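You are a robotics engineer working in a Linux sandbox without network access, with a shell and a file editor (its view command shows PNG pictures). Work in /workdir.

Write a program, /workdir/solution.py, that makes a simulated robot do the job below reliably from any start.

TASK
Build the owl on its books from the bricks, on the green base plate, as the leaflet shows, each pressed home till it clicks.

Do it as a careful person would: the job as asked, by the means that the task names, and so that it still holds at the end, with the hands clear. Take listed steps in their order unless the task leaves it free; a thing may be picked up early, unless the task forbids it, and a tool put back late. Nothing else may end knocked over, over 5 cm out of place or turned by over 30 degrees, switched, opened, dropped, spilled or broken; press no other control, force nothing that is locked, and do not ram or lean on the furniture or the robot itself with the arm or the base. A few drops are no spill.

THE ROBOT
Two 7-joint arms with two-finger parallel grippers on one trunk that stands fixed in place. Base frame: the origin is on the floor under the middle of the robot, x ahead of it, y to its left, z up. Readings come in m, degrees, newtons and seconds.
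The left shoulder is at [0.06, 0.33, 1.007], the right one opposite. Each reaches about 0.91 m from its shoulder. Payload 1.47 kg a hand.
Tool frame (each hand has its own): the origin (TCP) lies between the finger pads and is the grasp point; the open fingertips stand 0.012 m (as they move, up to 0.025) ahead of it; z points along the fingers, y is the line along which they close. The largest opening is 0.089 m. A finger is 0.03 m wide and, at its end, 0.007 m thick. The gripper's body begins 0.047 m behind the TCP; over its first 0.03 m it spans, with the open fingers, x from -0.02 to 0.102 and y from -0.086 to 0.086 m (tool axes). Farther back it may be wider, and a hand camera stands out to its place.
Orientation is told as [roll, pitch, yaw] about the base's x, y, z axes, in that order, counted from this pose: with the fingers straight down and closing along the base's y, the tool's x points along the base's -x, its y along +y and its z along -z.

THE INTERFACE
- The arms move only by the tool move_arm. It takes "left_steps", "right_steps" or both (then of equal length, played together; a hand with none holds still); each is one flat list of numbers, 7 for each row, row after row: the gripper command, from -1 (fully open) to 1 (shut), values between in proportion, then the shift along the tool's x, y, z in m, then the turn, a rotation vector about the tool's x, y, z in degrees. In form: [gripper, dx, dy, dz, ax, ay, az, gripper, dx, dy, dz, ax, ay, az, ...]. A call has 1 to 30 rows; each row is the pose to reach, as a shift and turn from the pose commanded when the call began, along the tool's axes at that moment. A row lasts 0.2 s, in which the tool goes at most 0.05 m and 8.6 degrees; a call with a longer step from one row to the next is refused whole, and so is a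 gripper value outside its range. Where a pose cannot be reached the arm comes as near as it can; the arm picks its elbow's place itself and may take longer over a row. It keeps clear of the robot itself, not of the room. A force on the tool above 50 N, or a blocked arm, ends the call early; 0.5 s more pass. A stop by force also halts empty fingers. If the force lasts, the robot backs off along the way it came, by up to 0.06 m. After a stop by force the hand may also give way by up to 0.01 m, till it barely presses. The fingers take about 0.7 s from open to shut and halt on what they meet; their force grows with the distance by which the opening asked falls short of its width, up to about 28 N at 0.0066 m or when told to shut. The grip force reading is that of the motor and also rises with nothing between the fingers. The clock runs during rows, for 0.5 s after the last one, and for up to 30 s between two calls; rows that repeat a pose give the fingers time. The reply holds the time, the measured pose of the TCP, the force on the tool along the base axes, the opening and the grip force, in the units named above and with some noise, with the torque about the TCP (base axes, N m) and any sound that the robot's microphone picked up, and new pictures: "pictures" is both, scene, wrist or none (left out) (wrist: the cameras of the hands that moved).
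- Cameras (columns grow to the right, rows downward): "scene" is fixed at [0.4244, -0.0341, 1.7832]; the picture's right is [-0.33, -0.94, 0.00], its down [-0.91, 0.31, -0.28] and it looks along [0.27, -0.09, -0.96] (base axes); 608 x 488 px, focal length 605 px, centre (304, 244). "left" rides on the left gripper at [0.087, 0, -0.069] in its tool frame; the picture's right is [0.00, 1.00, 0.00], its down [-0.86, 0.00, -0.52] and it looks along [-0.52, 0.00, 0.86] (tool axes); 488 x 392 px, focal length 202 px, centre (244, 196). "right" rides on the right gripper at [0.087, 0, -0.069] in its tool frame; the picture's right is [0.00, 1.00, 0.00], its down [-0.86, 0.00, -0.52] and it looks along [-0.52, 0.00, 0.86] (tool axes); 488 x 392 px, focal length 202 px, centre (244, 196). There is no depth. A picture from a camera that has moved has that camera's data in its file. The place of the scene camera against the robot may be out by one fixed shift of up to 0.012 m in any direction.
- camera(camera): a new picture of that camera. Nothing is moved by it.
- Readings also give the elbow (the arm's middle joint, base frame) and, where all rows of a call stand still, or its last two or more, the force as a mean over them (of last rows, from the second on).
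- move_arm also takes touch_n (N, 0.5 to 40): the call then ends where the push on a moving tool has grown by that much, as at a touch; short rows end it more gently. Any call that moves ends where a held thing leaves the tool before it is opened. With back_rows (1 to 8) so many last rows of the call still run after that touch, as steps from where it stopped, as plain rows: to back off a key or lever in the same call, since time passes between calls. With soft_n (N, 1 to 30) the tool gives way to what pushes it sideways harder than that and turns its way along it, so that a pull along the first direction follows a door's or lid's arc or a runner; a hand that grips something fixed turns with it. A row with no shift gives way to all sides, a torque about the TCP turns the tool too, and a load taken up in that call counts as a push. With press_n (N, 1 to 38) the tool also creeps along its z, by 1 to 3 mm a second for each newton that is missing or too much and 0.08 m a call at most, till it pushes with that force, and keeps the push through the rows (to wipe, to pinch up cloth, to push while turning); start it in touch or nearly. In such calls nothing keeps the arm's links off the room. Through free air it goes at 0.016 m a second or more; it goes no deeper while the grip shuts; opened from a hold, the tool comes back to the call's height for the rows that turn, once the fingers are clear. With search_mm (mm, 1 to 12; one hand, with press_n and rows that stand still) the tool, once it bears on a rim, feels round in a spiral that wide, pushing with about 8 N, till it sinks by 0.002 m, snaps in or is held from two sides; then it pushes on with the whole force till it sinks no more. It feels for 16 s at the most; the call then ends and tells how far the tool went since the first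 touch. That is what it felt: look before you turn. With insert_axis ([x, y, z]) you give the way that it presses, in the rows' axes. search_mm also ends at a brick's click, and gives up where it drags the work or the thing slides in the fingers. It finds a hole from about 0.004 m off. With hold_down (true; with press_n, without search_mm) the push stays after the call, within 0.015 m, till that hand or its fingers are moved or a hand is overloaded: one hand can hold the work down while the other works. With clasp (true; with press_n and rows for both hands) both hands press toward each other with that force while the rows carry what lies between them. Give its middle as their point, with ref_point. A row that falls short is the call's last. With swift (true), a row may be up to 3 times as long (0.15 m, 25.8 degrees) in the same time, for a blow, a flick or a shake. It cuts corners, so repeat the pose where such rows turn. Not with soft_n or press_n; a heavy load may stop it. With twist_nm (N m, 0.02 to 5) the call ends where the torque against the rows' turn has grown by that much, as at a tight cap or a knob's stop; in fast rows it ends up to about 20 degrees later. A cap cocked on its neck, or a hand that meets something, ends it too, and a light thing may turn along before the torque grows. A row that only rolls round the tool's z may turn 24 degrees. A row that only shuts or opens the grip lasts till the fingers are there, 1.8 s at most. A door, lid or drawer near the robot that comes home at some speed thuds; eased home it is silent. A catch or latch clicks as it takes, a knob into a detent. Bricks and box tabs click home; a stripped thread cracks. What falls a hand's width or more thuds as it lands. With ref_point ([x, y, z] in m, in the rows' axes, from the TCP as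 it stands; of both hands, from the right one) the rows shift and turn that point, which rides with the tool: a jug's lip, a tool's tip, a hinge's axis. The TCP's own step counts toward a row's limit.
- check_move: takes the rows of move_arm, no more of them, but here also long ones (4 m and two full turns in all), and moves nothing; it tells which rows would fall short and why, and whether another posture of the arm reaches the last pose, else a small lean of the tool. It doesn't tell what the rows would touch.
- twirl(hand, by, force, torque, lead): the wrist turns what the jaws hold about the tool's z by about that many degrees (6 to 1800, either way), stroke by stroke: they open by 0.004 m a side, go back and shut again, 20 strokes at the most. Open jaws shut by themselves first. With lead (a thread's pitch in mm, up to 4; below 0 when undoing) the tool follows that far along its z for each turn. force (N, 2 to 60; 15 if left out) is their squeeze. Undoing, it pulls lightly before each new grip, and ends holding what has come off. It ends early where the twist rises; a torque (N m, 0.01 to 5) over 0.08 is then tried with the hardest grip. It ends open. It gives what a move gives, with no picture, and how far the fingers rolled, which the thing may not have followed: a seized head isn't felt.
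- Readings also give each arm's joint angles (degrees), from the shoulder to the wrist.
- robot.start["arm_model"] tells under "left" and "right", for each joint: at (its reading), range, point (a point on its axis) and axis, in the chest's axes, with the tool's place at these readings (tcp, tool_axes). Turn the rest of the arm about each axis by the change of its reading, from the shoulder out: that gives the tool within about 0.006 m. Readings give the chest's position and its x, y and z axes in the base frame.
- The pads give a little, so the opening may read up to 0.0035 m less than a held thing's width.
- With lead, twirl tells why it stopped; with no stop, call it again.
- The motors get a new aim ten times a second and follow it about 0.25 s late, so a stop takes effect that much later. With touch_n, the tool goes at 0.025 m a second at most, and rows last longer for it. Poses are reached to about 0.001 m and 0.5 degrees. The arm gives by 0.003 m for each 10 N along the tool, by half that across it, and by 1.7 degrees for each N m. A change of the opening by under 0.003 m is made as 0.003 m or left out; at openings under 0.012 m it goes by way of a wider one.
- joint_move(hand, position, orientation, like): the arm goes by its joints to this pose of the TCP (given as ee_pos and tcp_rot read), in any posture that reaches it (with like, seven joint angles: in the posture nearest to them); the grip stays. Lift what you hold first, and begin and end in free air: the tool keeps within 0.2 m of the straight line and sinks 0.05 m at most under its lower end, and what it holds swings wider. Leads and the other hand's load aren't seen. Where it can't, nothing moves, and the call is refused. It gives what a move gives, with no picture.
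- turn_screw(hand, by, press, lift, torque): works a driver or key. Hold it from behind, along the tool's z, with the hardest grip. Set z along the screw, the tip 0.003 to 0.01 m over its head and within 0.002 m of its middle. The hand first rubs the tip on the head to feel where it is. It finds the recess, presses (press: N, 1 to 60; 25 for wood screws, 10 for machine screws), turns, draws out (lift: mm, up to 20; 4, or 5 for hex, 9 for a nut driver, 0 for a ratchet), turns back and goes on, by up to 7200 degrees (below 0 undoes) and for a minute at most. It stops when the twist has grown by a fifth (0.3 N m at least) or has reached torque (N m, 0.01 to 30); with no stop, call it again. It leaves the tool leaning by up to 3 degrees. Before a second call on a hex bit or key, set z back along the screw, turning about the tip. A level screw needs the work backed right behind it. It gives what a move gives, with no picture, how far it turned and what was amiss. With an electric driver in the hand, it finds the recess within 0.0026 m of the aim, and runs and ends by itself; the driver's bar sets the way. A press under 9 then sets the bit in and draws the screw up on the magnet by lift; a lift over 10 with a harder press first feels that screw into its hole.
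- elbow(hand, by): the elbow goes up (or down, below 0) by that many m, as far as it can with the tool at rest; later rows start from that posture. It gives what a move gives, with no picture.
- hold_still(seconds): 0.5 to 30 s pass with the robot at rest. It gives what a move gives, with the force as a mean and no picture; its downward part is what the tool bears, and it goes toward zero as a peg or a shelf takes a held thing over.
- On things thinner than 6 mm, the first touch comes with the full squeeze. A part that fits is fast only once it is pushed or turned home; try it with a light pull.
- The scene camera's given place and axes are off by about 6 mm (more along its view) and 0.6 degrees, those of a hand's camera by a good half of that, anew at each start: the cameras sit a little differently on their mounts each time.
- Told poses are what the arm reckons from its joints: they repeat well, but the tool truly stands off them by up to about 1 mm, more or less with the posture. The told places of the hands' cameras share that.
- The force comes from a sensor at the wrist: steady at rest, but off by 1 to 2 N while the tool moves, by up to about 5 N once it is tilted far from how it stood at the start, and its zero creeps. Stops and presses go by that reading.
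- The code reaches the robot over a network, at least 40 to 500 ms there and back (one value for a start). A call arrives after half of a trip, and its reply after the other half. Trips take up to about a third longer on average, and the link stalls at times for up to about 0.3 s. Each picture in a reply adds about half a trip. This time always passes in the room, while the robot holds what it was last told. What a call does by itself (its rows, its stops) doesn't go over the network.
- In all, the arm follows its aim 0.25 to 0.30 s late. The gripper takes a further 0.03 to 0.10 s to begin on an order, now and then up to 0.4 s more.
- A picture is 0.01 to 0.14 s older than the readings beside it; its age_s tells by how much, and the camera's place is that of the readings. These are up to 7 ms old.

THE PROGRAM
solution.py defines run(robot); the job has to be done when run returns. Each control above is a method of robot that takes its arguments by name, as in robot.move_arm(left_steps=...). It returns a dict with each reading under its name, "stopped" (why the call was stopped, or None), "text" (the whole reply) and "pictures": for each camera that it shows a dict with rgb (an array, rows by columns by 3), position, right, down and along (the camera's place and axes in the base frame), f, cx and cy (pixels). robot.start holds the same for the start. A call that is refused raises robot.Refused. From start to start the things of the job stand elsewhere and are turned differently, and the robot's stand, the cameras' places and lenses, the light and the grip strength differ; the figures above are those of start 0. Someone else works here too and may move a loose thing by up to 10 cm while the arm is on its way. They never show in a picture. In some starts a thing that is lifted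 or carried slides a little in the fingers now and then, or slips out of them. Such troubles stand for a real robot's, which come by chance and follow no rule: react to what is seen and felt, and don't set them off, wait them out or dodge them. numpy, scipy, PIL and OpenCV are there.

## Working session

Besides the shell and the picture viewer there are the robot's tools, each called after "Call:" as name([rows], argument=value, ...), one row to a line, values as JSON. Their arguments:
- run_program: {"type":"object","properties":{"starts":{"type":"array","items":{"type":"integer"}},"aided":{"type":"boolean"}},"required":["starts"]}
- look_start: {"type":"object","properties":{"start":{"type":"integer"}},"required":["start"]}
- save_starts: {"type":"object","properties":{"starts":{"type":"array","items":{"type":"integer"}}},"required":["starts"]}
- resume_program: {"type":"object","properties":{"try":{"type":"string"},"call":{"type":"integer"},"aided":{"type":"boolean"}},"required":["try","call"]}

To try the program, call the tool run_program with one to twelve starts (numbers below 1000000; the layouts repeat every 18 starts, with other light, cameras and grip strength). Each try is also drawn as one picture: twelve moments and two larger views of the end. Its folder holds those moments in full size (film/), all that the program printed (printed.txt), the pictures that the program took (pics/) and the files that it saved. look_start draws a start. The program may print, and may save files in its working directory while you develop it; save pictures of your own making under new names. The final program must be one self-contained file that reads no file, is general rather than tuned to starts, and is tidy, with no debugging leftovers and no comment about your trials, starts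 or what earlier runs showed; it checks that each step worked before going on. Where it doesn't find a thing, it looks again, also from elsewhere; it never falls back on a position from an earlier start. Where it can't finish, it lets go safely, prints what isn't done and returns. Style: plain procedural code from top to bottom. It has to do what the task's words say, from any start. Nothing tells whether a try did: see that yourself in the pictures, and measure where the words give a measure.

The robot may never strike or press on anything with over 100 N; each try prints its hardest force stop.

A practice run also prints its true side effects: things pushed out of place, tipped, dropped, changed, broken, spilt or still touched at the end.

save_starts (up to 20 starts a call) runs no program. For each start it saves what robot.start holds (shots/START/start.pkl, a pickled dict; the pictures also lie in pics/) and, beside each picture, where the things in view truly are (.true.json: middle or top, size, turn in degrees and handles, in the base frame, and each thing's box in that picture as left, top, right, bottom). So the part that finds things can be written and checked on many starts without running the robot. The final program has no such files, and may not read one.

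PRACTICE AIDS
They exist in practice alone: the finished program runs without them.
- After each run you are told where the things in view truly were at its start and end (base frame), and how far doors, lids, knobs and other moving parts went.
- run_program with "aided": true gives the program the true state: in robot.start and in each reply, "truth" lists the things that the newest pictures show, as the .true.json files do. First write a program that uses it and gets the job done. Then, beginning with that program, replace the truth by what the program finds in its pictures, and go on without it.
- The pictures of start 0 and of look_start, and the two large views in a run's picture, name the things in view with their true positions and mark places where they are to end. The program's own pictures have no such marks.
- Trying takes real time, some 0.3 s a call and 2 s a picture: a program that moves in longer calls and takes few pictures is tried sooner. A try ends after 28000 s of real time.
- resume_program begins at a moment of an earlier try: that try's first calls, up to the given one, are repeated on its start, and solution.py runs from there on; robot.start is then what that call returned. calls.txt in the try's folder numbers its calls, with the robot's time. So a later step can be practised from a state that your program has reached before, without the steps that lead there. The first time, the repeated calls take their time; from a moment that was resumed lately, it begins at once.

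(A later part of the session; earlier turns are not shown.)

Call:
run_program(starts=[8,11,14,18,20,24,30,21], aided=true)

```text
start 8: the program ran to its end; ended at 476 s after 167 calls; force stops 0; side effects: none; picture: runs/011_start8/film.png
truly, at the start (base frame, m): green base plate middle [0.738, -0.083, 0.756], turned 93.0 degrees; blue two-by-three brick middle [0.62, -0.304, 0.762], turned 80.0 degrees; blue two-by-three brick middle [0.596, -0.484, 0.762], turned -150.0 degrees; red two-by-four brick middle [0.607, 0.042, 0.762], turned 112.0 degrees; orange one-by-three building plate middle [0.639, 0.342, 0.756], turned -4.0 degrees; brown two-by-two building plate middle [0.554, -0.266, 0.756], turned -111.0 degrees; orange one-by-three building plate middle [0.809, 0.137, 0.756], turned -164.0 degrees; brown two-by-four brick middle [0.69, -0.256, 0.762], turned -96.0 degrees; brown two-by-two brick middle [0.558, -0.21, 0.762], turned 158.0 degrees; white two-by-two brick middle [0.698, -0.356, 0.762], turned 18.0 degrees; brown two-by-two brick middle [0.671, -0.446, 0.762], turned 60.0 degrees; brown two-by-two sloped brick middle [0.769, 0.282, 0.762], turned -95.0 degrees; white two-by-two brick middle [0.62, -0.213, 0.762], turned -164.0 degrees; brown two-by-two sloped brick middle [0.692, 0.276, 0.762], turned 102.0 degrees; orange two-by-three building plate middle [0.77, 0.079, 0.756], turned 35.0 degrees; brown two-by-four building plate middle [0.686, 0.178, 0.756], turned -95.0 degrees
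truly, at the end (base frame, m): green base plate middle [0.626, -0.003, 0.756], turned 93.0 degrees; blue two-by-three brick middle [0.625, 0.021, 0.769], turned 93.0 degrees; blue two-by-three brick middle [0.645, -0.175, 0.771], turned -115.0 degrees; red two-by-four brick middle [0.67, 0.095, 0.762], turned 92.0 degrees; orange one-by-three building plate middle [0.639, 0.342, 0.756], turned -4.0 degrees; brown two-by-two building plate middle [0.554, -0.266, 0.756], turned -111.0 degrees; orange one-by-three building plate middle [0.809, 0.137, 0.756], turned -164.0 degrees; brown two-by-four brick middle [0.69, -0.256, 0.762], turned -96.0 degrees; brown two-by-two brick middle [0.559, -0.21, 0.762], turned 158.0 degrees; white two-by-two brick middle [0.698, -0.356, 0.762], turned 18.0 degrees; brown two-by-two brick middle [0.671, -0.446, 0.762], turned 60.0 degrees; brown two-by-two sloped brick middle [0.769, 0.282, 0.762], turned -95.0 degrees; white two-by-two brick middle [0.62, -0.216, 0.762], turned -167.0 degrees; brown two-by-two sloped brick middle [0.692, 0.276, 0.762], turned 102.0 degrees; orange two-by-three building plate middle [0.633, 0.242, 0.756], turned 131.0 degrees; brown two-by-four building plate middle [0.686, 0.178, 0.756], turned -95.0 degrees
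Not finished: the blue 2x3 brick couldn't be brought to its seat. Still to go on: blue 2x3 brick, red 2x4 brick, brown 2x2 plate, orange 1x3 plate, orange 1x3 plate, brown 2x4 brick, white 2x2 brick, brown 2x2 brick, brown 2x2 brick, white 2x2 brick, brown slope, brown slope, orange 2x3 plate, brown 2x4 plate, yellow round brick, yellow round brick, brown 2x4 plate, brown round brick, brown round brick.

start 11: the program ran to its end; ended at 1386 s after 601 calls; force stops 0; side effects: none; picture: runs/011_start11/film.png
truly, at the start (base frame, m): green base plate middle [0.647, 0.056, 0.75], turned 158.0 degrees; blue two-by-three brick middle [0.711, -0.167, 0.757], turned -129.0 degrees; blue two-by-three brick middle [0.837, -0.187, 0.757], turned -172.0 degrees; red two-by-four brick middle [0.672, 0.468, 0.757], turned 107.0 degrees; orange one-by-three building plate middle [0.54, 0.321, 0.75], turned -41.0 degrees; brown two-by-two building plate middle [0.772, -0.141, 0.75], turned -10.0 degrees; orange one-by-three building plate middle [0.555, 0.376, 0.75], turned -167.0 degrees; brown two-by-four brick middle [0.741, -0.075, 0.757], turned -77.0 degrees; brown two-by-two brick middle [0.624, -0.149, 0.757], turned 104.0 degrees; white two-by-two brick middle [0.727, -0.26, 0.757], turned -99.0 degrees; brown two-by-two brick middle [0.814, -0.304, 0.757], turned -148.0 degrees; brown two-by-two sloped brick middle [0.736, 0.332, 0.757], turned 0.0 degrees; white two-by-two brick middle [0.675, -0.069, 0.757], turned -80.0 degrees; brown two-by-two sloped brick middle [0.607, 0.301, 0.757], turned -150.0 degrees; orange two-by-three building plate middle [0.664, 0.282, 0.75], turned 92.0 degrees; brown two-by-four building plate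 middle [0.63, 0.384, 0.75], turned -163.0 degrees
truly, at the end (base frame, m): green base plate middle [0.598, 0.073, 0.75], turned 114.0 degrees; blue two-by-three brick middle [0.588, 0.095, 0.763], turned 114.0 degrees; blue two-by-three brick middle [0.608, 0.051, 0.763], turned -66.0 degrees; red two-by-four brick middle [0.598, 0.073, 0.782], turned 114.0 degrees; orange one-by-three building plate middle [0.581, 0.092, 0.795], turned -156.0 degrees; orange one-by-three building plate middle [0.601, 0.048, 0.795], turned -156.0 degrees; brown two-by-four brick middle [0.598, 0.073, 0.808], turned -66.0 degrees; brown two-by-two brick middle [0.611, 0.044, 0.827], turned -156.0 degrees; brown two-by-two sloped brick middle [0.611, 0.044, 0.846], turned -66.0 degrees; brown two-by-two sloped brick middle [0.585, 0.102, 0.846], turned 114.0 degrees; orange two-by-three building plate middle [0.591, 0.07, 0.859], turned 24.0 degrees; brown two-by-four building plate middle [0.598, 0.073, 0.866], turned -66.0 degrees; yellow round brick middle [0.605, 0.058, 0.878], turned -156.0 degrees; brown two-by-four building plate middle [0.599, 0.073, 0.891], turned 114.0 degrees; brown round brick middle [0.582, 0.091, 0.904], turned -35.0 degrees; brown round brick middle [0.601, 0.047, 0.904], turned 37.0 degrees
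The owl is built.

start 14: the program ran to its end; ended at 596 s after 179 calls; force stops 0; side effects: none; picture: runs/011_start14/film.png
truly, at the start (base frame, m): green base plate middle [0.527, 0.017, 0.743], turned 32.0 degrees; blue two-by-three brick middle [0.475, -0.186, 0.75], turned 80.0 degrees; blue two-by-three brick middle [0.455, -0.328, 0.75], turned -100.0 degrees; red two-by-four brick middle [0.564, 0.39, 0.75], turned -99.0 degrees; orange one-by-three building plate middle [0.648, 0.191, 0.743], turned -109.0 degrees; brown two-by-two building plate middle [0.525, -0.104, 0.743], turned -7.0 degrees; orange one-by-three building plate middle [0.498, 0.306, 0.743], turned -81.0 degrees; brown two-by-four brick middle [0.555, -0.159, 0.75], turned 180.0 degrees; brown two-by-two brick middle [0.414, -0.18, 0.75], turned -113.0 degrees; white two-by-two brick middle [0.516, -0.311, 0.75], turned -85.0 degrees; brown two-by-two brick middle [0.615, -0.269, 0.75], turned -126.0 degrees; brown two-by-two sloped brick middle [0.63, 0.398, 0.75], turned -95.0 degrees; white two-by-two brick middle [0.41, -0.376, 0.75], turned -11.0 degrees; brown two-by-two sloped brick middle [0.472, 0.248, 0.75], turned -155.0 degrees; orange two-by-three building plate middle [0.605, 0.227, 0.743], turned 84.0 degrees; brown two-by-four building plate middle [0.546, 0.294, 0.743], turned -96.0 degrees
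truly, at the end (base frame, m): green base plate middle [0.517, 0.018, 0.743], turned 31.0 degrees; blue two-by-three brick middle [0.537, 0.031, 0.756], turned 31.0 degrees; blue two-by-three brick middle [0.496, 0.006, 0.756], turned -149.0 degrees; red two-by-four brick middle [0.517, 0.018, 0.775], turned -149.0 degrees; orange one-by-three building plate middle [0.649, 0.191, 0.743], turned -109.0 degrees; brown two-by-two building plate middle [0.506, -0.062, 0.748], turned -13.0 degrees; orange one-by-three building plate middle [0.498, 0.306, 0.743], turned -81.0 degrees; brown two-by-four brick middle [0.555, -0.159, 0.75], turned 180.0 degrees; brown two-by-two brick middle [0.414, -0.18, 0.75], turned -113.0 degrees; white two-by-two brick middle [0.516, -0.311, 0.75], turned -85.0 degrees; brown two-by-two brick middle [0.615, -0.269, 0.75], turned -126.0 degrees; brown two-by-two sloped brick middle [0.63, 0.398, 0.75], turned -95.0 degrees; white two-by-two brick middle [0.41, -0.376, 0.75], turned -11.0 degrees; brown two-by-two sloped brick middle [0.472, 0.247, 0.75], turned -155.0 degrees; orange two-by-three building plate middle [0.605, 0.227, 0.743], turned 84.0 degrees; brown two-by-four building plate middle [0.546, 0.294, 0.743], turned -96.0 degrees
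Not finished: the brown 2x2 plate couldn't be brought to its seat. Still to go on: brown 2x2 plate, orange 1x3 plate, orange 1x3 plate, brown 2x4 brick, white 2x2 brick, brown 2x2 brick, brown 2x2 brick, white 2x2 brick, brown slope, brown slope, orange 2x3 plate, brown 2x4 plate, yellow round brick, yellow round brick, brown 2x4 plate, brown round brick, brown round brick.

start 18: the program ran to its end; ended at 352 s after 141 calls; force stops 0; side effects: none; picture: runs/011_start18/film.png
truly, at the start (base frame, m): green base plate middle [0.718, -0.129, 0.741], turned -165.0 degrees; blue two-by-three brick middle [0.642, -0.232, 0.748], turned -9.0 degrees; blue two-by-three brick middle [0.543, -0.436, 0.748], turned 52.0 degrees; red two-by-four brick middle [0.645, 0.285, 0.748], turned -93.0 degrees; orange one-by-three building plate middle [0.562, 0.166, 0.741], turned -91.0 degrees; brown two-by-two building plate middle [0.685, -0.321, 0.741], turned 91.0 degrees; orange one-by-three building plate middle [0.592, 0.121, 0.741], turned 93.0 degrees; brown two-by-four brick middle [0.75, -0.311, 0.748], turned 3.0 degrees; brown two-by-two brick middle [0.62, -0.498, 0.748], turned 88.0 degrees; white two-by-two brick middle [0.547, -0.343, 0.748], turned -70.0 degrees; brown two-by-two brick middle [0.653, -0.409, 0.748], turned 91.0 degrees; brown two-by-two sloped brick middle [0.7, 0.288, 0.748], turned -5.0 degrees; white two-by-two brick middle [0.703, -0.256, 0.748], turned 120.0 degrees; brown two-by-two sloped brick middle [0.685, 0.117, 0.748], turned 70.0 degrees; orange two-by-three building plate middle [0.742, 0.091, 0.741], turned 90.0 degrees; brown two-by-four building plate middle [0.621, 0.211, 0.741], turned -161.0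 degrees
truly, at the end (base frame, m): green base plate middle [0.615, -0.029, 0.741], turned -150.0 degrees; blue two-by-three brick middle [0.636, -0.017, 0.754], turned 30.0 degrees; blue two-by-three brick middle [0.57, -0.418, 0.76], turned 169.0 degrees; red two-by-four brick middle [0.645, 0.285, 0.748], turned -93.0 degrees; orange one-by-three building plate middle [0.562, 0.166, 0.741], turned -91.0 degrees; brown two-by-two building plate middle [0.685, -0.321, 0.741], turned 91.0 degrees; orange one-by-three building plate middle [0.592, 0.121, 0.741], turned 93.0 degrees; brown two-by-four brick middle [0.75, -0.311, 0.748], turned 3.0 degrees; brown two-by-two brick middle [0.62, -0.498, 0.748], turned 88.0 degrees; white two-by-two brick middle [0.553, -0.326, 0.748], turned -139.0 degrees; brown two-by-two brick middle [0.653, -0.409, 0.748], turned 91.0 degrees; brown two-by-two sloped brick middle [0.7, 0.288, 0.748], turned -5.0 degrees; white two-by-two brick middle [0.703, -0.256, 0.748], turned 120.0 degrees; brown two-by-two sloped brick middle [0.685, 0.117, 0.748], turned 70.0 degrees; orange two-by-three building plate middle [0.742, 0.091, 0.741], turned 90.0 degrees; brown two-by-four building plate middle [0.621, 0.211, 0.741], turned -161.0 degrees
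Not finished: the blue 2x3 brick couldn't be brought to its seat. Still to go on: blue 2x3 brick, red 2x4 brick, brown 2x2 plate, orange 1x3 plate, orange 1x3 plate, brown 2x4 brick, white 2x2 brick, brown 2x2 brick, brown 2x2 brick, white 2x2 brick, brown slope, brown slope, orange 2x3 plate, brown 2x4 plate, yellow round brick, yellow round brick, brown 2x4 plate, brown round brick, brown round brick.

start 20: the program ran to its end; ended at 618 s after 219 calls; force stops 0; side effects: none; picture: runs/011_start20/film.png
truly, at the start (base frame, m): green base plate middle [0.736, -0.137, 0.759], turned -64.0 degrees; blue two-by-three brick middle [0.669, -0.38, 0.766], turned 86.0 degrees; blue two-by-three brick middle [0.67, -0.564, 0.766], turned 115.0 degrees; red two-by-four brick middle [0.697, 0.203, 0.766], turned -93.0 degrees; orange one-by-three building plate middle [0.763, 0.163, 0.759], turned -47.0 degrees; brown two-by-two building plate middle [0.733, -0.403, 0.759], turned 91.0 degrees; orange one-by-three building plate middle [0.74, 0.056, 0.759], turned 67.0 degrees; brown two-by-four brick middle [0.766, -0.349, 0.766], turned 7.0 degrees; brown two-by-two brick middle [0.614, -0.358, 0.766], turned 76.0 degrees; white two-by-two brick middle [0.804, -0.437, 0.766], turned 139.0 degrees; brown two-by-two brick middle [0.72, -0.466, 0.766], turned 148.0 degrees; brown two-by-two sloped brick middle [0.621, 0.254, 0.766], turned -115.0 degrees; white two-by-two brick middle [0.713, -0.285, 0.766], turned 157.0 degrees; brown two-by-two sloped brick middle [0.794, -0.003, 0.766], turned 175.0 degrees; orange two-by-three building plate middle [0.816, 0.075, 0.759], turned 83.0 degrees; brown two-by-four building plate middle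 [0.623, 0.157, 0.759], turned -92.0 degrees
truly, at the end (base frame, m): green base plate middle [0.629, -0.025, 0.759], turned -93.0 degrees; blue two-by-three brick middle [0.63, -0.001, 0.772], turned 87.0 degrees; blue two-by-three brick middle [0.627, -0.049, 0.772], turned -93.0 degrees; red two-by-four brick middle [0.628, -0.025, 0.791], turned -93.0 degrees; orange one-by-three building plate middle [0.763, 0.163, 0.759], turned -47.0 degrees; brown two-by-two building plate middle [0.628, -0.025, 0.804], turned -93.0 degrees; orange one-by-three building plate middle [0.682, -0.004, 0.765], turned 24.0 degrees; brown two-by-four brick middle [0.766, -0.349, 0.766], turned 7.0 degrees; brown two-by-two brick middle [0.615, -0.358, 0.766], turned 76.0 degrees; white two-by-two brick middle [0.804, -0.437, 0.766], turned 139.0 degrees; brown two-by-two brick middle [0.72, -0.466, 0.766], turned 148.0 degrees; brown two-by-two sloped brick middle [0.621, 0.254, 0.766], turned -115.0 degrees; white two-by-two brick middle [0.713, -0.285, 0.766], turned 157.0 degrees; brown two-by-two sloped brick middle [0.794, -0.003, 0.766], turned 175.0 degrees; orange two-by-three building plate middle [0.816, 0.075, 0.759], turned 83.0 degrees; brown two-by-four building plate middle [0.624, 0.157, 0.759], turned -92.0 degrees
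Not finished: the orange 1x3 plate couldn't be brought to its seat. Still to go on: orange 1x3 plate, orange 1x3 plate, brown 2x4 brick, white 2x2 brick, brown 2x2 brick, brown 2x2 brick, white 2x2 brick, brown slope, brown slope, orange 2x3 plate, brown 2x4 plate, yellow round brick, yellow round brick, brown 2x4 plate, brown round brick, brown round brick.

start 24: the program ran to its end; ended at 1358 s after 497 calls; force stops 0; side effects: none; picture: runs/011_start24/film.png
truly, at the start (base frame, m): green base plate middle [0.655, -0.076, 0.757], turned -13.0 degrees; blue two-by-three brick middle [0.63, -0.335, 0.764], turned -171.0 degrees; blue two-by-three brick middle [0.629, -0.457, 0.764], turned -96.0 degrees; red two-by-four brick middle [0.662, 0.282, 0.764], turned 69.0 degrees; orange one-by-three building plate middle [0.709, 0.358, 0.752], turned 160.0 degrees; brown two-by-two building plate middle [0.641, -0.24, 0.757], turned 100.0 degrees; orange one-by-three building plate middle [0.792, 0.105, 0.757], turned -107.0 degrees; brown two-by-four brick middle [0.766, -0.336, 0.764], turned -107.0 degrees; brown two-by-two brick middle [0.572, -0.301, 0.764], turned 89.0 degrees; white two-by-two brick middle [0.565, -0.488, 0.764], turned -12.0 degrees; brown two-by-two brick middle [0.686, -0.424, 0.764], turned 89.0 degrees; brown two-by-two sloped brick middle [0.744, 0.281, 0.764], turned -91.0 degrees; white two-by-two brick middle [0.752, -0.24, 0.764], turned 67.0 degrees; brown two-by-two sloped brick middle [0.636, 0.081, 0.764], turned -24.0 degrees; orange two-by-three building plate middle [0.733, 0.109, 0.757], turned 89.0 degrees; brown two-by-four building plate middle [0.656, 0.179, 0.757], turned -113.0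 degrees
truly, at the end (base frame, m): green base plate middle [0.621, -0.018, 0.757], turned 2.0 degrees; blue two-by-three brick middle [0.597, -0.019, 0.77], turned -178.0 degrees; blue two-by-three brick middle [0.645, -0.017, 0.77], turned 2.0 degrees; red two-by-four brick middle [0.621, -0.018, 0.789], turned -178.0 degrees; orange one-by-three building plate middle [0.645, -0.025, 0.802], turned 92.0 degrees; brown two-by-two building plate middle [0.621, -0.018, 0.802], turned 92.0 degrees; orange one-by-three building plate middle [0.598, -0.027, 0.802], turned -88.0 degrees; brown two-by-four brick middle [0.621, -0.018, 0.815], turned -178.0 degrees; brown two-by-two brick middle [0.589, -0.019, 0.834], turned -178.0 degrees; white two-by-two brick middle [0.621, -0.018, 0.854], turned 2.0 degrees; brown two-by-two brick middle [0.653, -0.016, 0.834], turned 92.0 degrees; brown two-by-two sloped brick middle [0.589, -0.019, 0.853], turned -178.0 degrees; white two-by-two brick middle [0.621, -0.018, 0.834], turned -88.0 degrees; brown two-by-two sloped brick middle [0.587, 0.048, 0.767], turned 91.0 degrees; orange two-by-three building plate middle [0.733, 0.109, 0.757], turned 89.0 degrees; brown two-by-four building plate middle [0.657, 0.179, 0.757], turned -113.0 degrees
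Not finished: no brown slope was found. Still to go on: brown slope, orange 2x3 plate, brown 2x4 plate, yellow round brick, yellow round brick, brown 2x4 plate, brown round brick, brown round brick.

start 30: the program ran to its end; ended at 1061 s after 380 calls; force stops 0; side effects: none; picture: runs/011_start30/film.png
truly, at the start (base frame, m): green base plate middle [0.532, -0.024, 0.744], turned 158.0 degrees; blue two-by-three brick middle [0.507, -0.27, 0.751], turned 79.0 degrees; blue two-by-three brick middle [0.568, -0.437, 0.751], turned 140.0 degrees; red two-by-four brick middle [0.576, 0.227, 0.751], turned -86.0 degrees; orange one-by-three building plate middle [0.493, 0.098, 0.744], turned 39.0 degrees; brown two-by-two building plate middle [0.569, -0.301, 0.744], turned 85.0 degrees; orange one-by-three building plate middle [0.706, 0.327, 0.744], turned 30.0 degrees; brown two-by-four brick middle [0.608, -0.188, 0.751], turned 149.0 degrees; brown two-by-two brick middle [0.462, -0.212, 0.751], turned -156.0 degrees; white two-by-two brick middle [0.431, -0.403, 0.751], turned 147.0 degrees; brown two-by-two brick middle [0.582, -0.378, 0.751], turned 115.0 degrees; brown two-by-two sloped brick middle [0.523, 0.344, 0.751], turned -144.0 degrees; white two-by-two brick middle [0.631, -0.311, 0.751], turned -80.0 degrees; brown two-by-two sloped brick middle [0.571, 0.112, 0.751], turned 94.0 degrees; orange two-by-three building plate middle [0.64, 0.142, 0.744], turned 84.0 degrees; brown two-by-four building plate middle [0.696, 0.18, 0.744], turned 78.0 degrees
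truly, at the end (base frame, m): green base plate middle [0.518, -0.019, 0.744], turned 158.0 degrees; blue two-by-three brick middle [0.495, -0.01, 0.757], turned -22.0 degrees; blue two-by-three brick middle [0.54, -0.028, 0.757], turned 158.0 degrees; red two-by-four brick middle [0.518, -0.019, 0.777], turned -22.0 degrees; orange one-by-three building plate middle [0.492, -0.018, 0.789], turned -112.0 degrees; brown two-by-two building plate middle [0.518, -0.019, 0.789], turned 68.0 degrees; orange one-by-three building plate middle [0.537, -0.035, 0.789], turned -112.0 degrees; brown two-by-four brick middle [0.518, -0.019, 0.802], turned 158.0 degrees; brown two-by-two brick middle [0.463, -0.212, 0.751], turned -156.0 degrees; white two-by-two brick middle [0.42, -0.398, 0.751], turned -51.0 degrees; brown two-by-two brick middle [0.583, -0.378, 0.751], turned 115.0 degrees; brown two-by-two sloped brick middle [0.523, 0.344, 0.751], turned -144.0 degrees; white two-by-two brick middle [0.589, -0.137, 0.755], turned -120.0 degrees; brown two-by-two sloped brick middle [0.571, 0.112, 0.751], turned 94.0 degrees; orange two-by-three building plate middle [0.64, 0.142, 0.744], turned 84.0 degrees; brown two-by-four building plate middle [0.696, 0.18, 0.744], turned 78.0 degrees
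Not finished: the white 2x2 brick couldn't be brought to its seat. Still to go on: white 2x2 brick, brown 2x2 brick, brown 2x2 brick, white 2x2 brick, brown slope, brown slope, orange 2x3 plate, brown 2x4 plate, yellow round brick, yellow round brick, brown 2x4 plate, brown round brick, brown round brick.

start 21: the program ran to its end; ended at 886 s after 262 calls; force stops 1, the hardest at 52 N; side effects: none; picture: runs/011_start21/film.png
truly, at the start (base frame, m): green base plate middle [0.571, 0.02, 0.756], turned -13.0 degrees; blue two-by-three brick middle [0.615, -0.161, 0.763], turned 72.0 degrees; blue two-by-three brick middle [0.745, -0.297, 0.763], turned 42.0 degrees; red two-by-four brick middle [0.577, 0.317, 0.763], turned 28.0 degrees; orange one-by-three building plate middle [0.424, 0.178, 0.756], turned 37.0 degrees; brown two-by-two building plate middle [0.668, -0.235, 0.756], turned 107.0 degrees; orange one-by-three building plate middle [0.375, 0.375, 0.756], turned -165.0 degrees; brown two-by-four brick middle [0.682, -0.131, 0.763], turned -170.0 degrees; brown two-by-two brick middle [0.559, -0.261, 0.763], turned -2.0 degrees; white two-by-two brick middle [0.668, -0.349, 0.763], turned 44.0 degrees; brown two-by-two brick middle [0.622, -0.398, 0.763], turned 21.0 degrees; brown two-by-two sloped brick middle [0.467, 0.268, 0.763], turned 65.0 degrees; white two-by-two brick middle [0.723, -0.228, 0.763], turned -108.0 degrees; brown two-by-two sloped brick middle [0.514, 0.446, 0.758], turned -164.0 degrees; orange two-by-three building plate middle [0.609, 0.167, 0.756], turned 155.0 degrees; brown two-by-four building plate middle [0.499, 0.157, 0.756], turned 89.0 degrees
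truly, at the end (base frame, m): green base plate middle [0.56, 0.026, 0.756], turned -12.0 degrees; blue two-by-three brick middle [0.536, 0.031, 0.769], turned -12.0 degrees; blue two-by-three brick middle [0.583, 0.021, 0.769], turned -12.0 degrees; red two-by-four brick middle [0.56, 0.026, 0.789], turned -12.0 degrees; orange one-by-three building plate middle [0.534, 0.023, 0.801], turned 78.0 degrees; brown two-by-two building plate middle [0.56, 0.026, 0.801], turned 78.0 degrees; orange one-by-three building plate middle [0.581, 0.014, 0.801], turned -102.0 degrees; brown two-by-four brick middle [0.566, -0.054, 0.763], turned 179.0 degrees; brown two-by-two brick middle [0.559, -0.261, 0.763], turned -2.0 degrees; white two-by-two brick middle [0.669, -0.349, 0.763], turned 44.0 degrees; brown two-by-two brick middle [0.623, -0.398, 0.763], turned 21.0 degrees; brown two-by-two sloped brick middle [0.467, 0.268, 0.763], turned 65.0 degrees; white two-by-two brick middle [0.723, -0.228, 0.763], turned -108.0 degrees; brown two-by-two sloped brick middle [0.514, 0.446, 0.758], turned -164.0 degrees; orange two-by-three building plate middle [0.609, 0.167, 0.756], turned 155.0 degrees; brown two-by-four building plate middle [0.499, 0.157, 0.756], turned 89.0 degrees
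Not finished: the brown 2x4 brick couldn't be brought to its seat. Still to go on: brown 2x4 brick, white 2x2 brick, brown 2x2 brick, brown 2x2 brick, white 2x2 brick, brown slope, brown slope, orange 2x3 plate, brown 2x4 plate, yellow round brick, yellow round brick, brown 2x4 plate, brown round brick, brown round brick.
```

```bash
cd /workdir; cat dev/show.sh; for s in 8 18 30; do echo == $s; grep -v "pic\|push" runs/011_start$s/out.txt | tail -32 | cut -c1-190; done
```

```text
#!/bin/bash
# compact log: dev/show.sh RUN_startS [from-part [to-part]]
f=/workdir/runs/$1/out.txt
( [ -n "$2" ] && sed -n "/^#$2 /,/^#${3:-99} /p" $f || cat $f ) | sed 's/^ *//; s/True //; s/heard click/CLICK/; s/ share.*match/ m/; s/inspect [a-z]* [a-z0-9]* [a-z]* *moved/insp/; s/ up 1.00 z -\?0//; s/ gap 6//; s/ lean 0//; s/seats at/at/; s/ call [0-9]*$//' | awk '/^#|^END|^survey|^Trace/{printf "\n"} {printf "%s | ", $0}'; echo
== 8
 LOOK_FOR 
inspect blue 2x3 brick None None
 MOVE_ASIDE 0
 LOOK_FOR 
inspect blue 2x3 brick None None
 MOVE_ASIDE 0
 LOOK_FOR 
inspect blue 2x3 brick None None
 MOVE_ASIDE 0
 LOOK_FOR 
inspect blue 2x3 brick None None
 MOVE_ASIDE 0
 LOOK_FOR 
inspect blue 2x3 brick None None
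 MOVE_ASIDE 0
 LOOK_FOR 
inspect blue 2x3 brick None None
 MOVE_ASIDE 0
 LOOK_FOR 
inspect blue 2x3 brick None None
 MOVE_ASIDE 0
 LOOK_FOR 
inspect blue 2x3 brick None None
 MOVE_ASIDE 0
 LOOK_FOR 
inspect blue 2x3 brick moved 9.1 up 0.91 z 10 share 0.70 match 0.31 right lean -0 tw 47 w 31 gap 6 cost 0.6/0.7 seats False at [0.644, -0.176]
take True 31.6 [-0. -0.5 0. ] 0.2
 CARRY_ASIDE 
inspect blue 2x3 brick moved 2.3 up 0.89 z 11 share 0.62 match 0.25 right lean -0 tw 54 w 31 gap 6 cost 0.6/0.7 seats False at [0.647, -0.178]
take True 31.6 [0. 0.2 0. ] 0.4
 CARRY_ASIDE 
END built 1 unclicked 0 calls 167 t 514
== 18
 LOOK_FOR 
inspect blue 2x3 brick moved 2.1 up -1.00 z 22 share 0.64 match 0.32 right lean -22 tw 44 w 31 gap 6 cost 3.9/4.1 seats False at [0.582, -0.406]
take True 31.6 [-0. -0.7 -0. ] -0.6
 CARRY_ASIDE 
inspect blue 2x3 brick None None
inspect blue 2x3 brick None None
 MOVE_ASIDE 1
inspect white 2x2 brick moved 0.5 up 1.00 z 0 share 0.10 match 0.33 right lean 0 tw 22 w 31 gap 6 cost 0.6/0.6 seats False at [0.548, -0.342]
take True 31.6 [-0. 0.1 0. ] -1.0
 CARRY_ASIDE 
inspect blue 2x3 brick None None
 MOVE_ASIDE 0
inspect blue 2x3 brick None None
 MOVE_ASIDE 0
inspect blue 2x3 brick None None
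 MOVE_ASIDE 0
inspect blue 2x3 brick None None
 MOVE_ASIDE 0
inspect blue 2x3 brick None None
 MOVE_ASIDE 0
inspect blue 2x3 brick None None
 MOVE_ASIDE 0
inspect blue 2x3 brick None None
 MOVE_ASIDE 0
inspect blue 2x3 brick None None
 MOVE_ASIDE 0
inspect blue 2x3 brick None None
 MOVE_ASIDE 0
inspect blue 2x3 brick None None
 MOVE_ASIDE 0
jm
END built 1 unclicked 0 calls 141 t 400
== 30
 CARRY_ASIDE 
 LOOK_FOR 
inspect white 2x2 brick None None
 MOVE_ASIDE 1
inspect yellow round brick moved 0.3 up 1.00 z 0 share 0.68 match 0.46 right lean 0 tw 5 w 31 gap 6 cost 0.0/0.0 seats False at [0.543, -0.2]
take True 31.6 [-0. -0. -0.] 0.1
 CARRY_ASIDE 
 LOOK_FOR 
inspect white 2x2 brick None None
 MOVE_ASIDE 1
inspect yellow round brick moved 0.4 up 1.00 z 0 share 0.68 match 0.45 right lean 0 tw 6 w 31 gap 6 cost 0.0/0.0 seats False at [0.543, -0.201]
take True 31.6 [0. 0.5 0. ] 0.4
 CARRY_ASIDE 
 LOOK_FOR 
inspect white 2x2 brick None None
 MOVE_ASIDE 1
inspect yellow round brick moved 0.3 up 1.00 z 0 share 0.68 match 0.44 right lean 0 tw 5 w 31 gap 6 cost 0.0/0.0 seats False at [0.543, -0.199]
take True 31.6 [-0. 0.1 0. ] 0.2
 CARRY_ASIDE 
 LOOK_FOR 
inspect white 2x2 brick None None
 MOVE_ASIDE 1
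inspect yellow round brick moved 0.4 up 1.00 z 0 share 0.67 match 0.44 right lean 0 tw 5 w 31 gap 6 cost 0.0/0.0 seats False at [0.543, -0.2]
take True 31.6 [ 0. 0.2 -0. ] 0.3
 CARRY_ASIDE 
 LOOK_FOR 
inspect white 2x2 brick None None
 MOVE_ASIDE 1
inspect yellow round brick moved 0.2 up 1.00 z 0 share 0.68 match 0.45 right lean 0 tw 4 w 31 gap 6 cost 0.0/0.0 seats False at [0.544, -0.2]
take True 31.6 [ 0. -0.3 -0. ] -0.3
 CARRY_ASIDE 
END built 7 unclicked 0 calls 380 t 1263
```

```bash
cd /workdir && cat dev/p6_plan.py
```

```text
# ---------------------------------------------------------------- choosing grasps and places

def rim_points(job):
    sides = [np.linspace(corner * (TRAY_HALF + out), corner * flip * (TRAY_HALF + out), count)
             for corner in np.array([(1, 1), (-1, -1)]) for flip, count in (((-1, 1), 100), ((1, -1), 290))
             for out in (-0.005, 0.002)]
    return apply(job.tray, np.insert(np.vstack(sides), 2, RIM_HEIGHT, axis=1))


def obstacles(job, around, spared=None):
    """Points of all that a hand may run into near a pose, but for the spared part."""
    things = [(part["kind"], part["pose"]) for part in job.loose if part is not spared]
    things += [(kind, job.base @ seat) for kind, seat in standing_parts(job) if seat is not spared]
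    points = np.vstack([rim_points(job)] + [apply(pose, solid_points(kind)) for kind, pose in things])
    away, above = np.linalg.norm(points[:, :2] - around[:2, 3], axis=1), points[:, 2] - around[2, 3]
    return points[(away < 0.07) & (above > -0.035) | (away < 0.2) & (points[:, 2] > job.tray[2, 3] + 0.012) & (above > -0.02)]


def clearance(job, tool, grasp, points):
    """The least room between the hand and the points, the table or the leaflet."""
    outline = apply(tool, hand_points(grasp["width"]))
    if np.any(outline[:, 2] < np.maximum(backdrop(job, outline), job.tray[2, 3] - TRAY_FLOOR - MM)):
        return -1.0
    low, high = hand_blocks(grasp["width"], grasp["gap"])
    local = apply(inverse(tool), points).T[:, None]
    return np.maximum(low.T[..., None] - local, local - high.T[..., None]).max(axis=0).min(initial=1.0)


def closing_lines(kind, pose):
    """The ways to pinch a part: direction, width, the fingertips' heights over its lowest point, and a cost."""
    _, shape, nx, ny, height = KINDS[kind]
    upright, lying = pose[2, 2] > 0.7, abs(pose[2, 2]) < 0.7
    heights = [TIP_ROOM] if height == PLATE else [0.0058, 0.0085, 0.0133] if upright else [0.002, 0.0085]
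    if shape == "round":
        angles = [direction(pose[:, 2]) + 90] if lying else direction(pose[:, 0]) + np.arange(0, 180, 15)
        return [(angle, 2 * half_size(kind)[0], heights, 0.0) for angle in angles]
    axes = [axis for axis in (0, 1) if abs(pose[2, axis]) < 0.5]
    if shape == "slope":
        axes = axes[-1:]
    lines = [(direction(pose[:, axis]), 2 * half_size(kind)[axis], heights, 0.3 * (nx, ny)[axis]) for axis in axes]
    if upright and height == PLATE:
        lines += [(direction(pose[:, axis]), ((nx, ny)[axis] - 1) * PITCH + 2 * STUD_RADIUS, [PLATE + 0.0013], 8.0)
                  for axis in axes]
    return lines


def grasps(kind, pose, leans=(0, 8, -8, 16, -16, 24, 32, 40)):
    """The ways to hold a part that lies at pose, the best first. "hold" is the part's pose in the tool's axes."""
    _, shape, _, _, height = KINDS[kind]
    bottom = apply(pose, model_of(kind)["outline"])[:, 2].min()
    offsets = (0, 0.005, -0.005) if shape == "round" else (0, 0.0025, -0.0025, 0.006, -0.006, 0.0098, -0.0098)
    choices = []
    for (angle, width, heights, cost), side, lean in product(closing_lines(kind, pose), (90, -90), leans):
        axes = tool_axes(angle + side, lean)
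        pinch = axes @ [-0.015 * np.clip(lean / 40, -1, 1), 0, tip_length(width)]
        pinch[2] = axes[2, 2] * tip_length(width) - 0.015 * abs(axes[2, 0])
        for offset, (rank, tip_height) in product(offsets, enumerate(heights)):
            point = np.append(middle_of(kind, pose)[:2], bottom + tip_height) + offset * tool_axes(angle + side)[:, 0]
            hold = inverse(frame(point - pinch, axes)) @ pose
            total = cost + abs(lean) * (0.4 if height == PLATE else 0.15) + 120 * abs(offset) + 0.8 * rank ** 2
            by_studs = tip_height > height
            choices += [{"hold": hold, "width": width, "gap": gap, "by_studs": by_studs, "cost": total + extra}
                        for gap, extra in ([(0.0017, 0)] if by_studs else [(0.006, 0), (0.003, 0.7)])]
    return sorted(choices, key=lambda grasp: grasp["cost"])


def effort(job, hand, grasp, pose, points):
    """What it costs the hand to hold a part at pose with this grasp; infinite where it can't."""
    tool = pose @ inverse(grasp["hold"])
    if not (reaches(hand, tool) and reaches(hand, shift(z=0.04) @ tool)):
        return np.inf
    room = clearance(job, tool, grasp, points)
    if room < 0.5 * MM:
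        return np.inf
    strain = (twist(hand, tool) / 145) ** 2 * (0.6 + (lean_of(tool) / 20) ** 2) + max(stretch(hand, tool) - 0.62, 0) * 50
    missed = sum(apart(tool, miss) < 0.012 and abs(tool[:3, 1] @ miss[:3, 1]) > 0.9 for miss in job.misses)
    return strain + 2 * missed + 600 * max(0.003 - room, 0)


def seatings(kind, pose):
    """The poses in which a part fills the same seat."""
    return [pose @ turn(z=angle) for angle in range(0, 360, symmetry(kind))]


def cheapest(job, choices, stages, hands=HANDS):
    """The best hand and grasp for a row of stages, each a list of poses to choose from and the obstacles there."""
    best = {"total": np.inf}
    for grasp in choices:
        for hand in hands:
            total, poses = grasp["cost"], []
            for options, points in stages:
                if total < best["total"]:
                    costs = [effort(job, hand, grasp, pose, points) for pose in options]
                    total += min(costs)
                    poses.append(options[np.argmin(costs)])
            if total < best["total"]:
                best = dict(grasp, hand=hand, total=total, poses=poses)
    return best if best["total"] < np.inf else None


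def free_spots(job, hand, near, spared=None):
    """Empty places on the tray that the hand reaches with the fingers straight down, the best first."""
    cells = np.array(list(product(*[np.arange(0.045 - half, half - 0.044, 0.018) for half in TRAY_HALF], [0])))
    spots = apply(job.tray, cells)
    to_owl = np.min([np.linalg.norm(spots - base[:3, 3], axis=1) for base in [job.base] + job.base_way], axis=0)
    room = to_owl - 0.085
    for part in job.loose:
        if part is not spared:
            away = np.linalg.norm((spots - middle_of(part["kind"], part["pose"]))[:, :2], axis=1)
            room = np.minimum(room, away - np.linalg.norm(half_size(part["kind"])))
    far = np.linalg.norm((spots - SHOULDER[hand])[:, :2], axis=1)
    excesses = np.maximum([0.055 - room, 0.18 - to_owl, far - 0.66], 0)
    costs = np.linalg.norm(spots - near[:3, 3], axis=1) + np.dot([15, 3, 2], excesses)
    return [spots[index] for index in np.argsort(costs) if room[index] > 0.036 and far[index] < 0.7]


def plan_put_down(job, kind, hand, grasp, lean, spots, spared=None):
    """A pose on the tray at which the hand, leaning like this, can leave the part that it holds."""
    for spot in spots:
        bearing = direction(spot - SHOULDER[hand])
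        turns = [frame(axes=tool_axes(bearing + angle, lean) @ grasp["hold"][:3, :3])
                 for angle in ((50, -50, 90, -90) if abs(lean) < 45 else (0, 25, -25))]
        poses = [laid_down(job, kind, turned, spot) for turned in turns]
        poses = [pose for pose in poses if reaches(hand, pose @ inverse(grasp["hold"]))]
        plan = poses and cheapest(job, [grasp], [(poses, obstacles(job, frame(spot), spared))], [hand])
        if plan:
            return plan["poses"][0]
    return None


def plan_shuffle(job, part, builder=None):
    """A way to set a part down where the building hand gets a good grasp of it; a fallen one is turned up a quarter."""
    kind, pose = part["kind"], part["pose"]
    upright = pose[2, 2] > 0.7
    choices = grasps(kind, pose) if upright else grasps(kind, pose, (-30, -22, 60))
    for grasp in choices:
        lean = lean_of(pose @ inverse(grasp["hold"]))
        grasp["lean"] = lean if upright else lean - np.sign(lean) * (45 if -0.9 < pose[2, 2] < -0.5 else 90)
    choices = [grasp for grasp in choices
               if upright or tool_axes(0, grasp["lean"])[2] @ grasp["hold"][:3, 2] > pose[2, 2] + 0.5]
    for _ in range(8):
        plan = cheapest(job, choices, [([pose], obstacles(job, pose, part))])
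        if plan is None:
            break
        spots = free_spots(job, builder if builder and upright else plan["hand"], pose, part)
        spot = plan_put_down(job, kind, plan["hand"], plan, plan["lean"], spots, part)
        if spot is not None:
            return dict(plan, poses=[pose, spot], seats=False)
        choices = [grasp for grasp in choices if abs(grasp["lean"] - plan["lean"]) > 1]
    return None


def lies_flat(job, pose):
    return pose[2, 2] > 0.9999 and pose[2, 3] < job.tray[2, 3] + 0.003


def plan_move(job, part, seat, hurried):
    """How to bring a part to its seat, or first to a better place; None if there is no way."""
    kind, pose, goal = part["kind"], part["pose"], job.base @ seat
    seating = (seatings(kind, goal), obstacles(job, goal))
    ideal = cheapest(job, [grasp for grasp in grasps(kind, goal) if not grasp["by_studs"]], [([goal], seating[1])])
    if ideal is None:
        return None
    sure = lies_flat(job, pose) and (hurried or not doubtful(job, part))
    choices = [grasp for grasp in grasps(kind, pose) if sure and not grasp["by_studs"]]
    direct = cheapest(job, choices, [([pose], obstacles(job, pose, part)), seating])
    direct = direct and dict(direct, seats=True)
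    if direct and (hurried or direct["cost"] < ideal["cost"] + 3):
        return direct
    return plan_shuffle(job, part, ideal["hand"] if shortfall(job.base) > 0.025 else None) or direct


def plan_press(job, spot):
    """A way to set the shut fingers on a spot of the owl."""
    choices = []
    for heading, lean in product((0, 90, 180, 270), (0, 8, 16, 24, 32)):
        axes = tool_axes(direction(spot[:, 0]) + heading, lean)
        tool = frame(spot[:3, 3] + 0.015 * axes[2, 0] * UP, axes) @ shift(z=-tip_length(0))
        choices.append({"hold": inverse(tool) @ spot, "width": 0.0, "gap": 0.0, "cost": lean / 4 + 2 * (heading % 180 == 0)})
    stages = [([spot], obstacles(job, spot))]
    return cheapest(job, choices, stages, [job.working]) or cheapest(job, choices, stages)


def shortfall(base):
    """By how much the two arms, with the fingers straight down, fall short of the owl's top on this base plate."""
    ends = apply(base, [(0.03, 0, 0), (-0.03, 0, 0)])
    return sum(max(np.linalg.norm((ends - SHOULDER[hand])[:, :2], axis=1).max() - 0.675, 0) for hand in HANDS)


def room_around(bases, points):
    """How far the points stay from the base plate in all these poses."""
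    return min((np.abs(apply(inverse(base), points)[:, :2]) - half_size("base plate")).max(axis=1).min() for base in bases)


def in_the_way(job, bases):
    return [part for part in job.loose
            if room_around(bases, apply(part["pose"], solid_points(part["kind"])[::3])) < 0.01]


def best_site(job):
    """Where the base plate is best drawn to: in reach of both arms, near by, and with few parts in the way."""
    rim, sites = rim_points(job), [(6 * shortfall(job.base) - 0.03, job.base)]
    for x, y, yaw in product(np.arange(-0.22, 0.01, 0.01), np.arange(-0.2, 0.21, 0.01), range(-45, 46, 15)):
        site = shift(x, y) @ job.base @ turn(z=yaw)
        cost = 6 * shortfall(site) + np.hypot(x, y) + abs(yaw) / 1500
        if cost < sites[0][0] and floor_under(job, site[:3, 3]) >= job.tray[2, 3] and room_around([site], rim) > 0.006:
            sites.append((cost, site))
    sites = sorted(sites, key=lambda entry: entry[0])[:300]
    return min(sites, key=lambda entry: entry[0] + 0.04 * len(in_the_way(job, line(job.base, entry[1], 0.02))))[1]


def plan_base_move(job, site):
    """A way to draw the base plate to site by the last part on it."""
    kind, seat = job.built[-1]
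    choices = [grasp for grasp in grasps(kind, job.base @ seat) if not grasp["by_studs"]]
    return cheapest(job, choices, [([job.base @ seat], obstacles(job, job.base @ seat, seat)),
                                   ([site @ seat], np.empty((0, 3)))])


def gets_hemmed_in(job, part):
    """Whether the growing owl would keep the hands from a loose part by the time it is needed."""
    seats = leaflet_seats()
    turn_comes = max(number for number, (kind, _) in enumerate(seats) if kind == part["kind"])
    if apart(part["pose"], job.base) > 0.18 or turn_comes <= len(job.built):
        return False
    later = SimpleNamespace(**dict(vars(job), built=seats[:turn_comes], loose=[]))
    plan = cheapest(later, grasps(part["kind"], part["pose"], (0, 8, 16)), [([part["pose"]], obstacles(later, part["pose"]))])
    return plan is None or plan["total"] > 6
```

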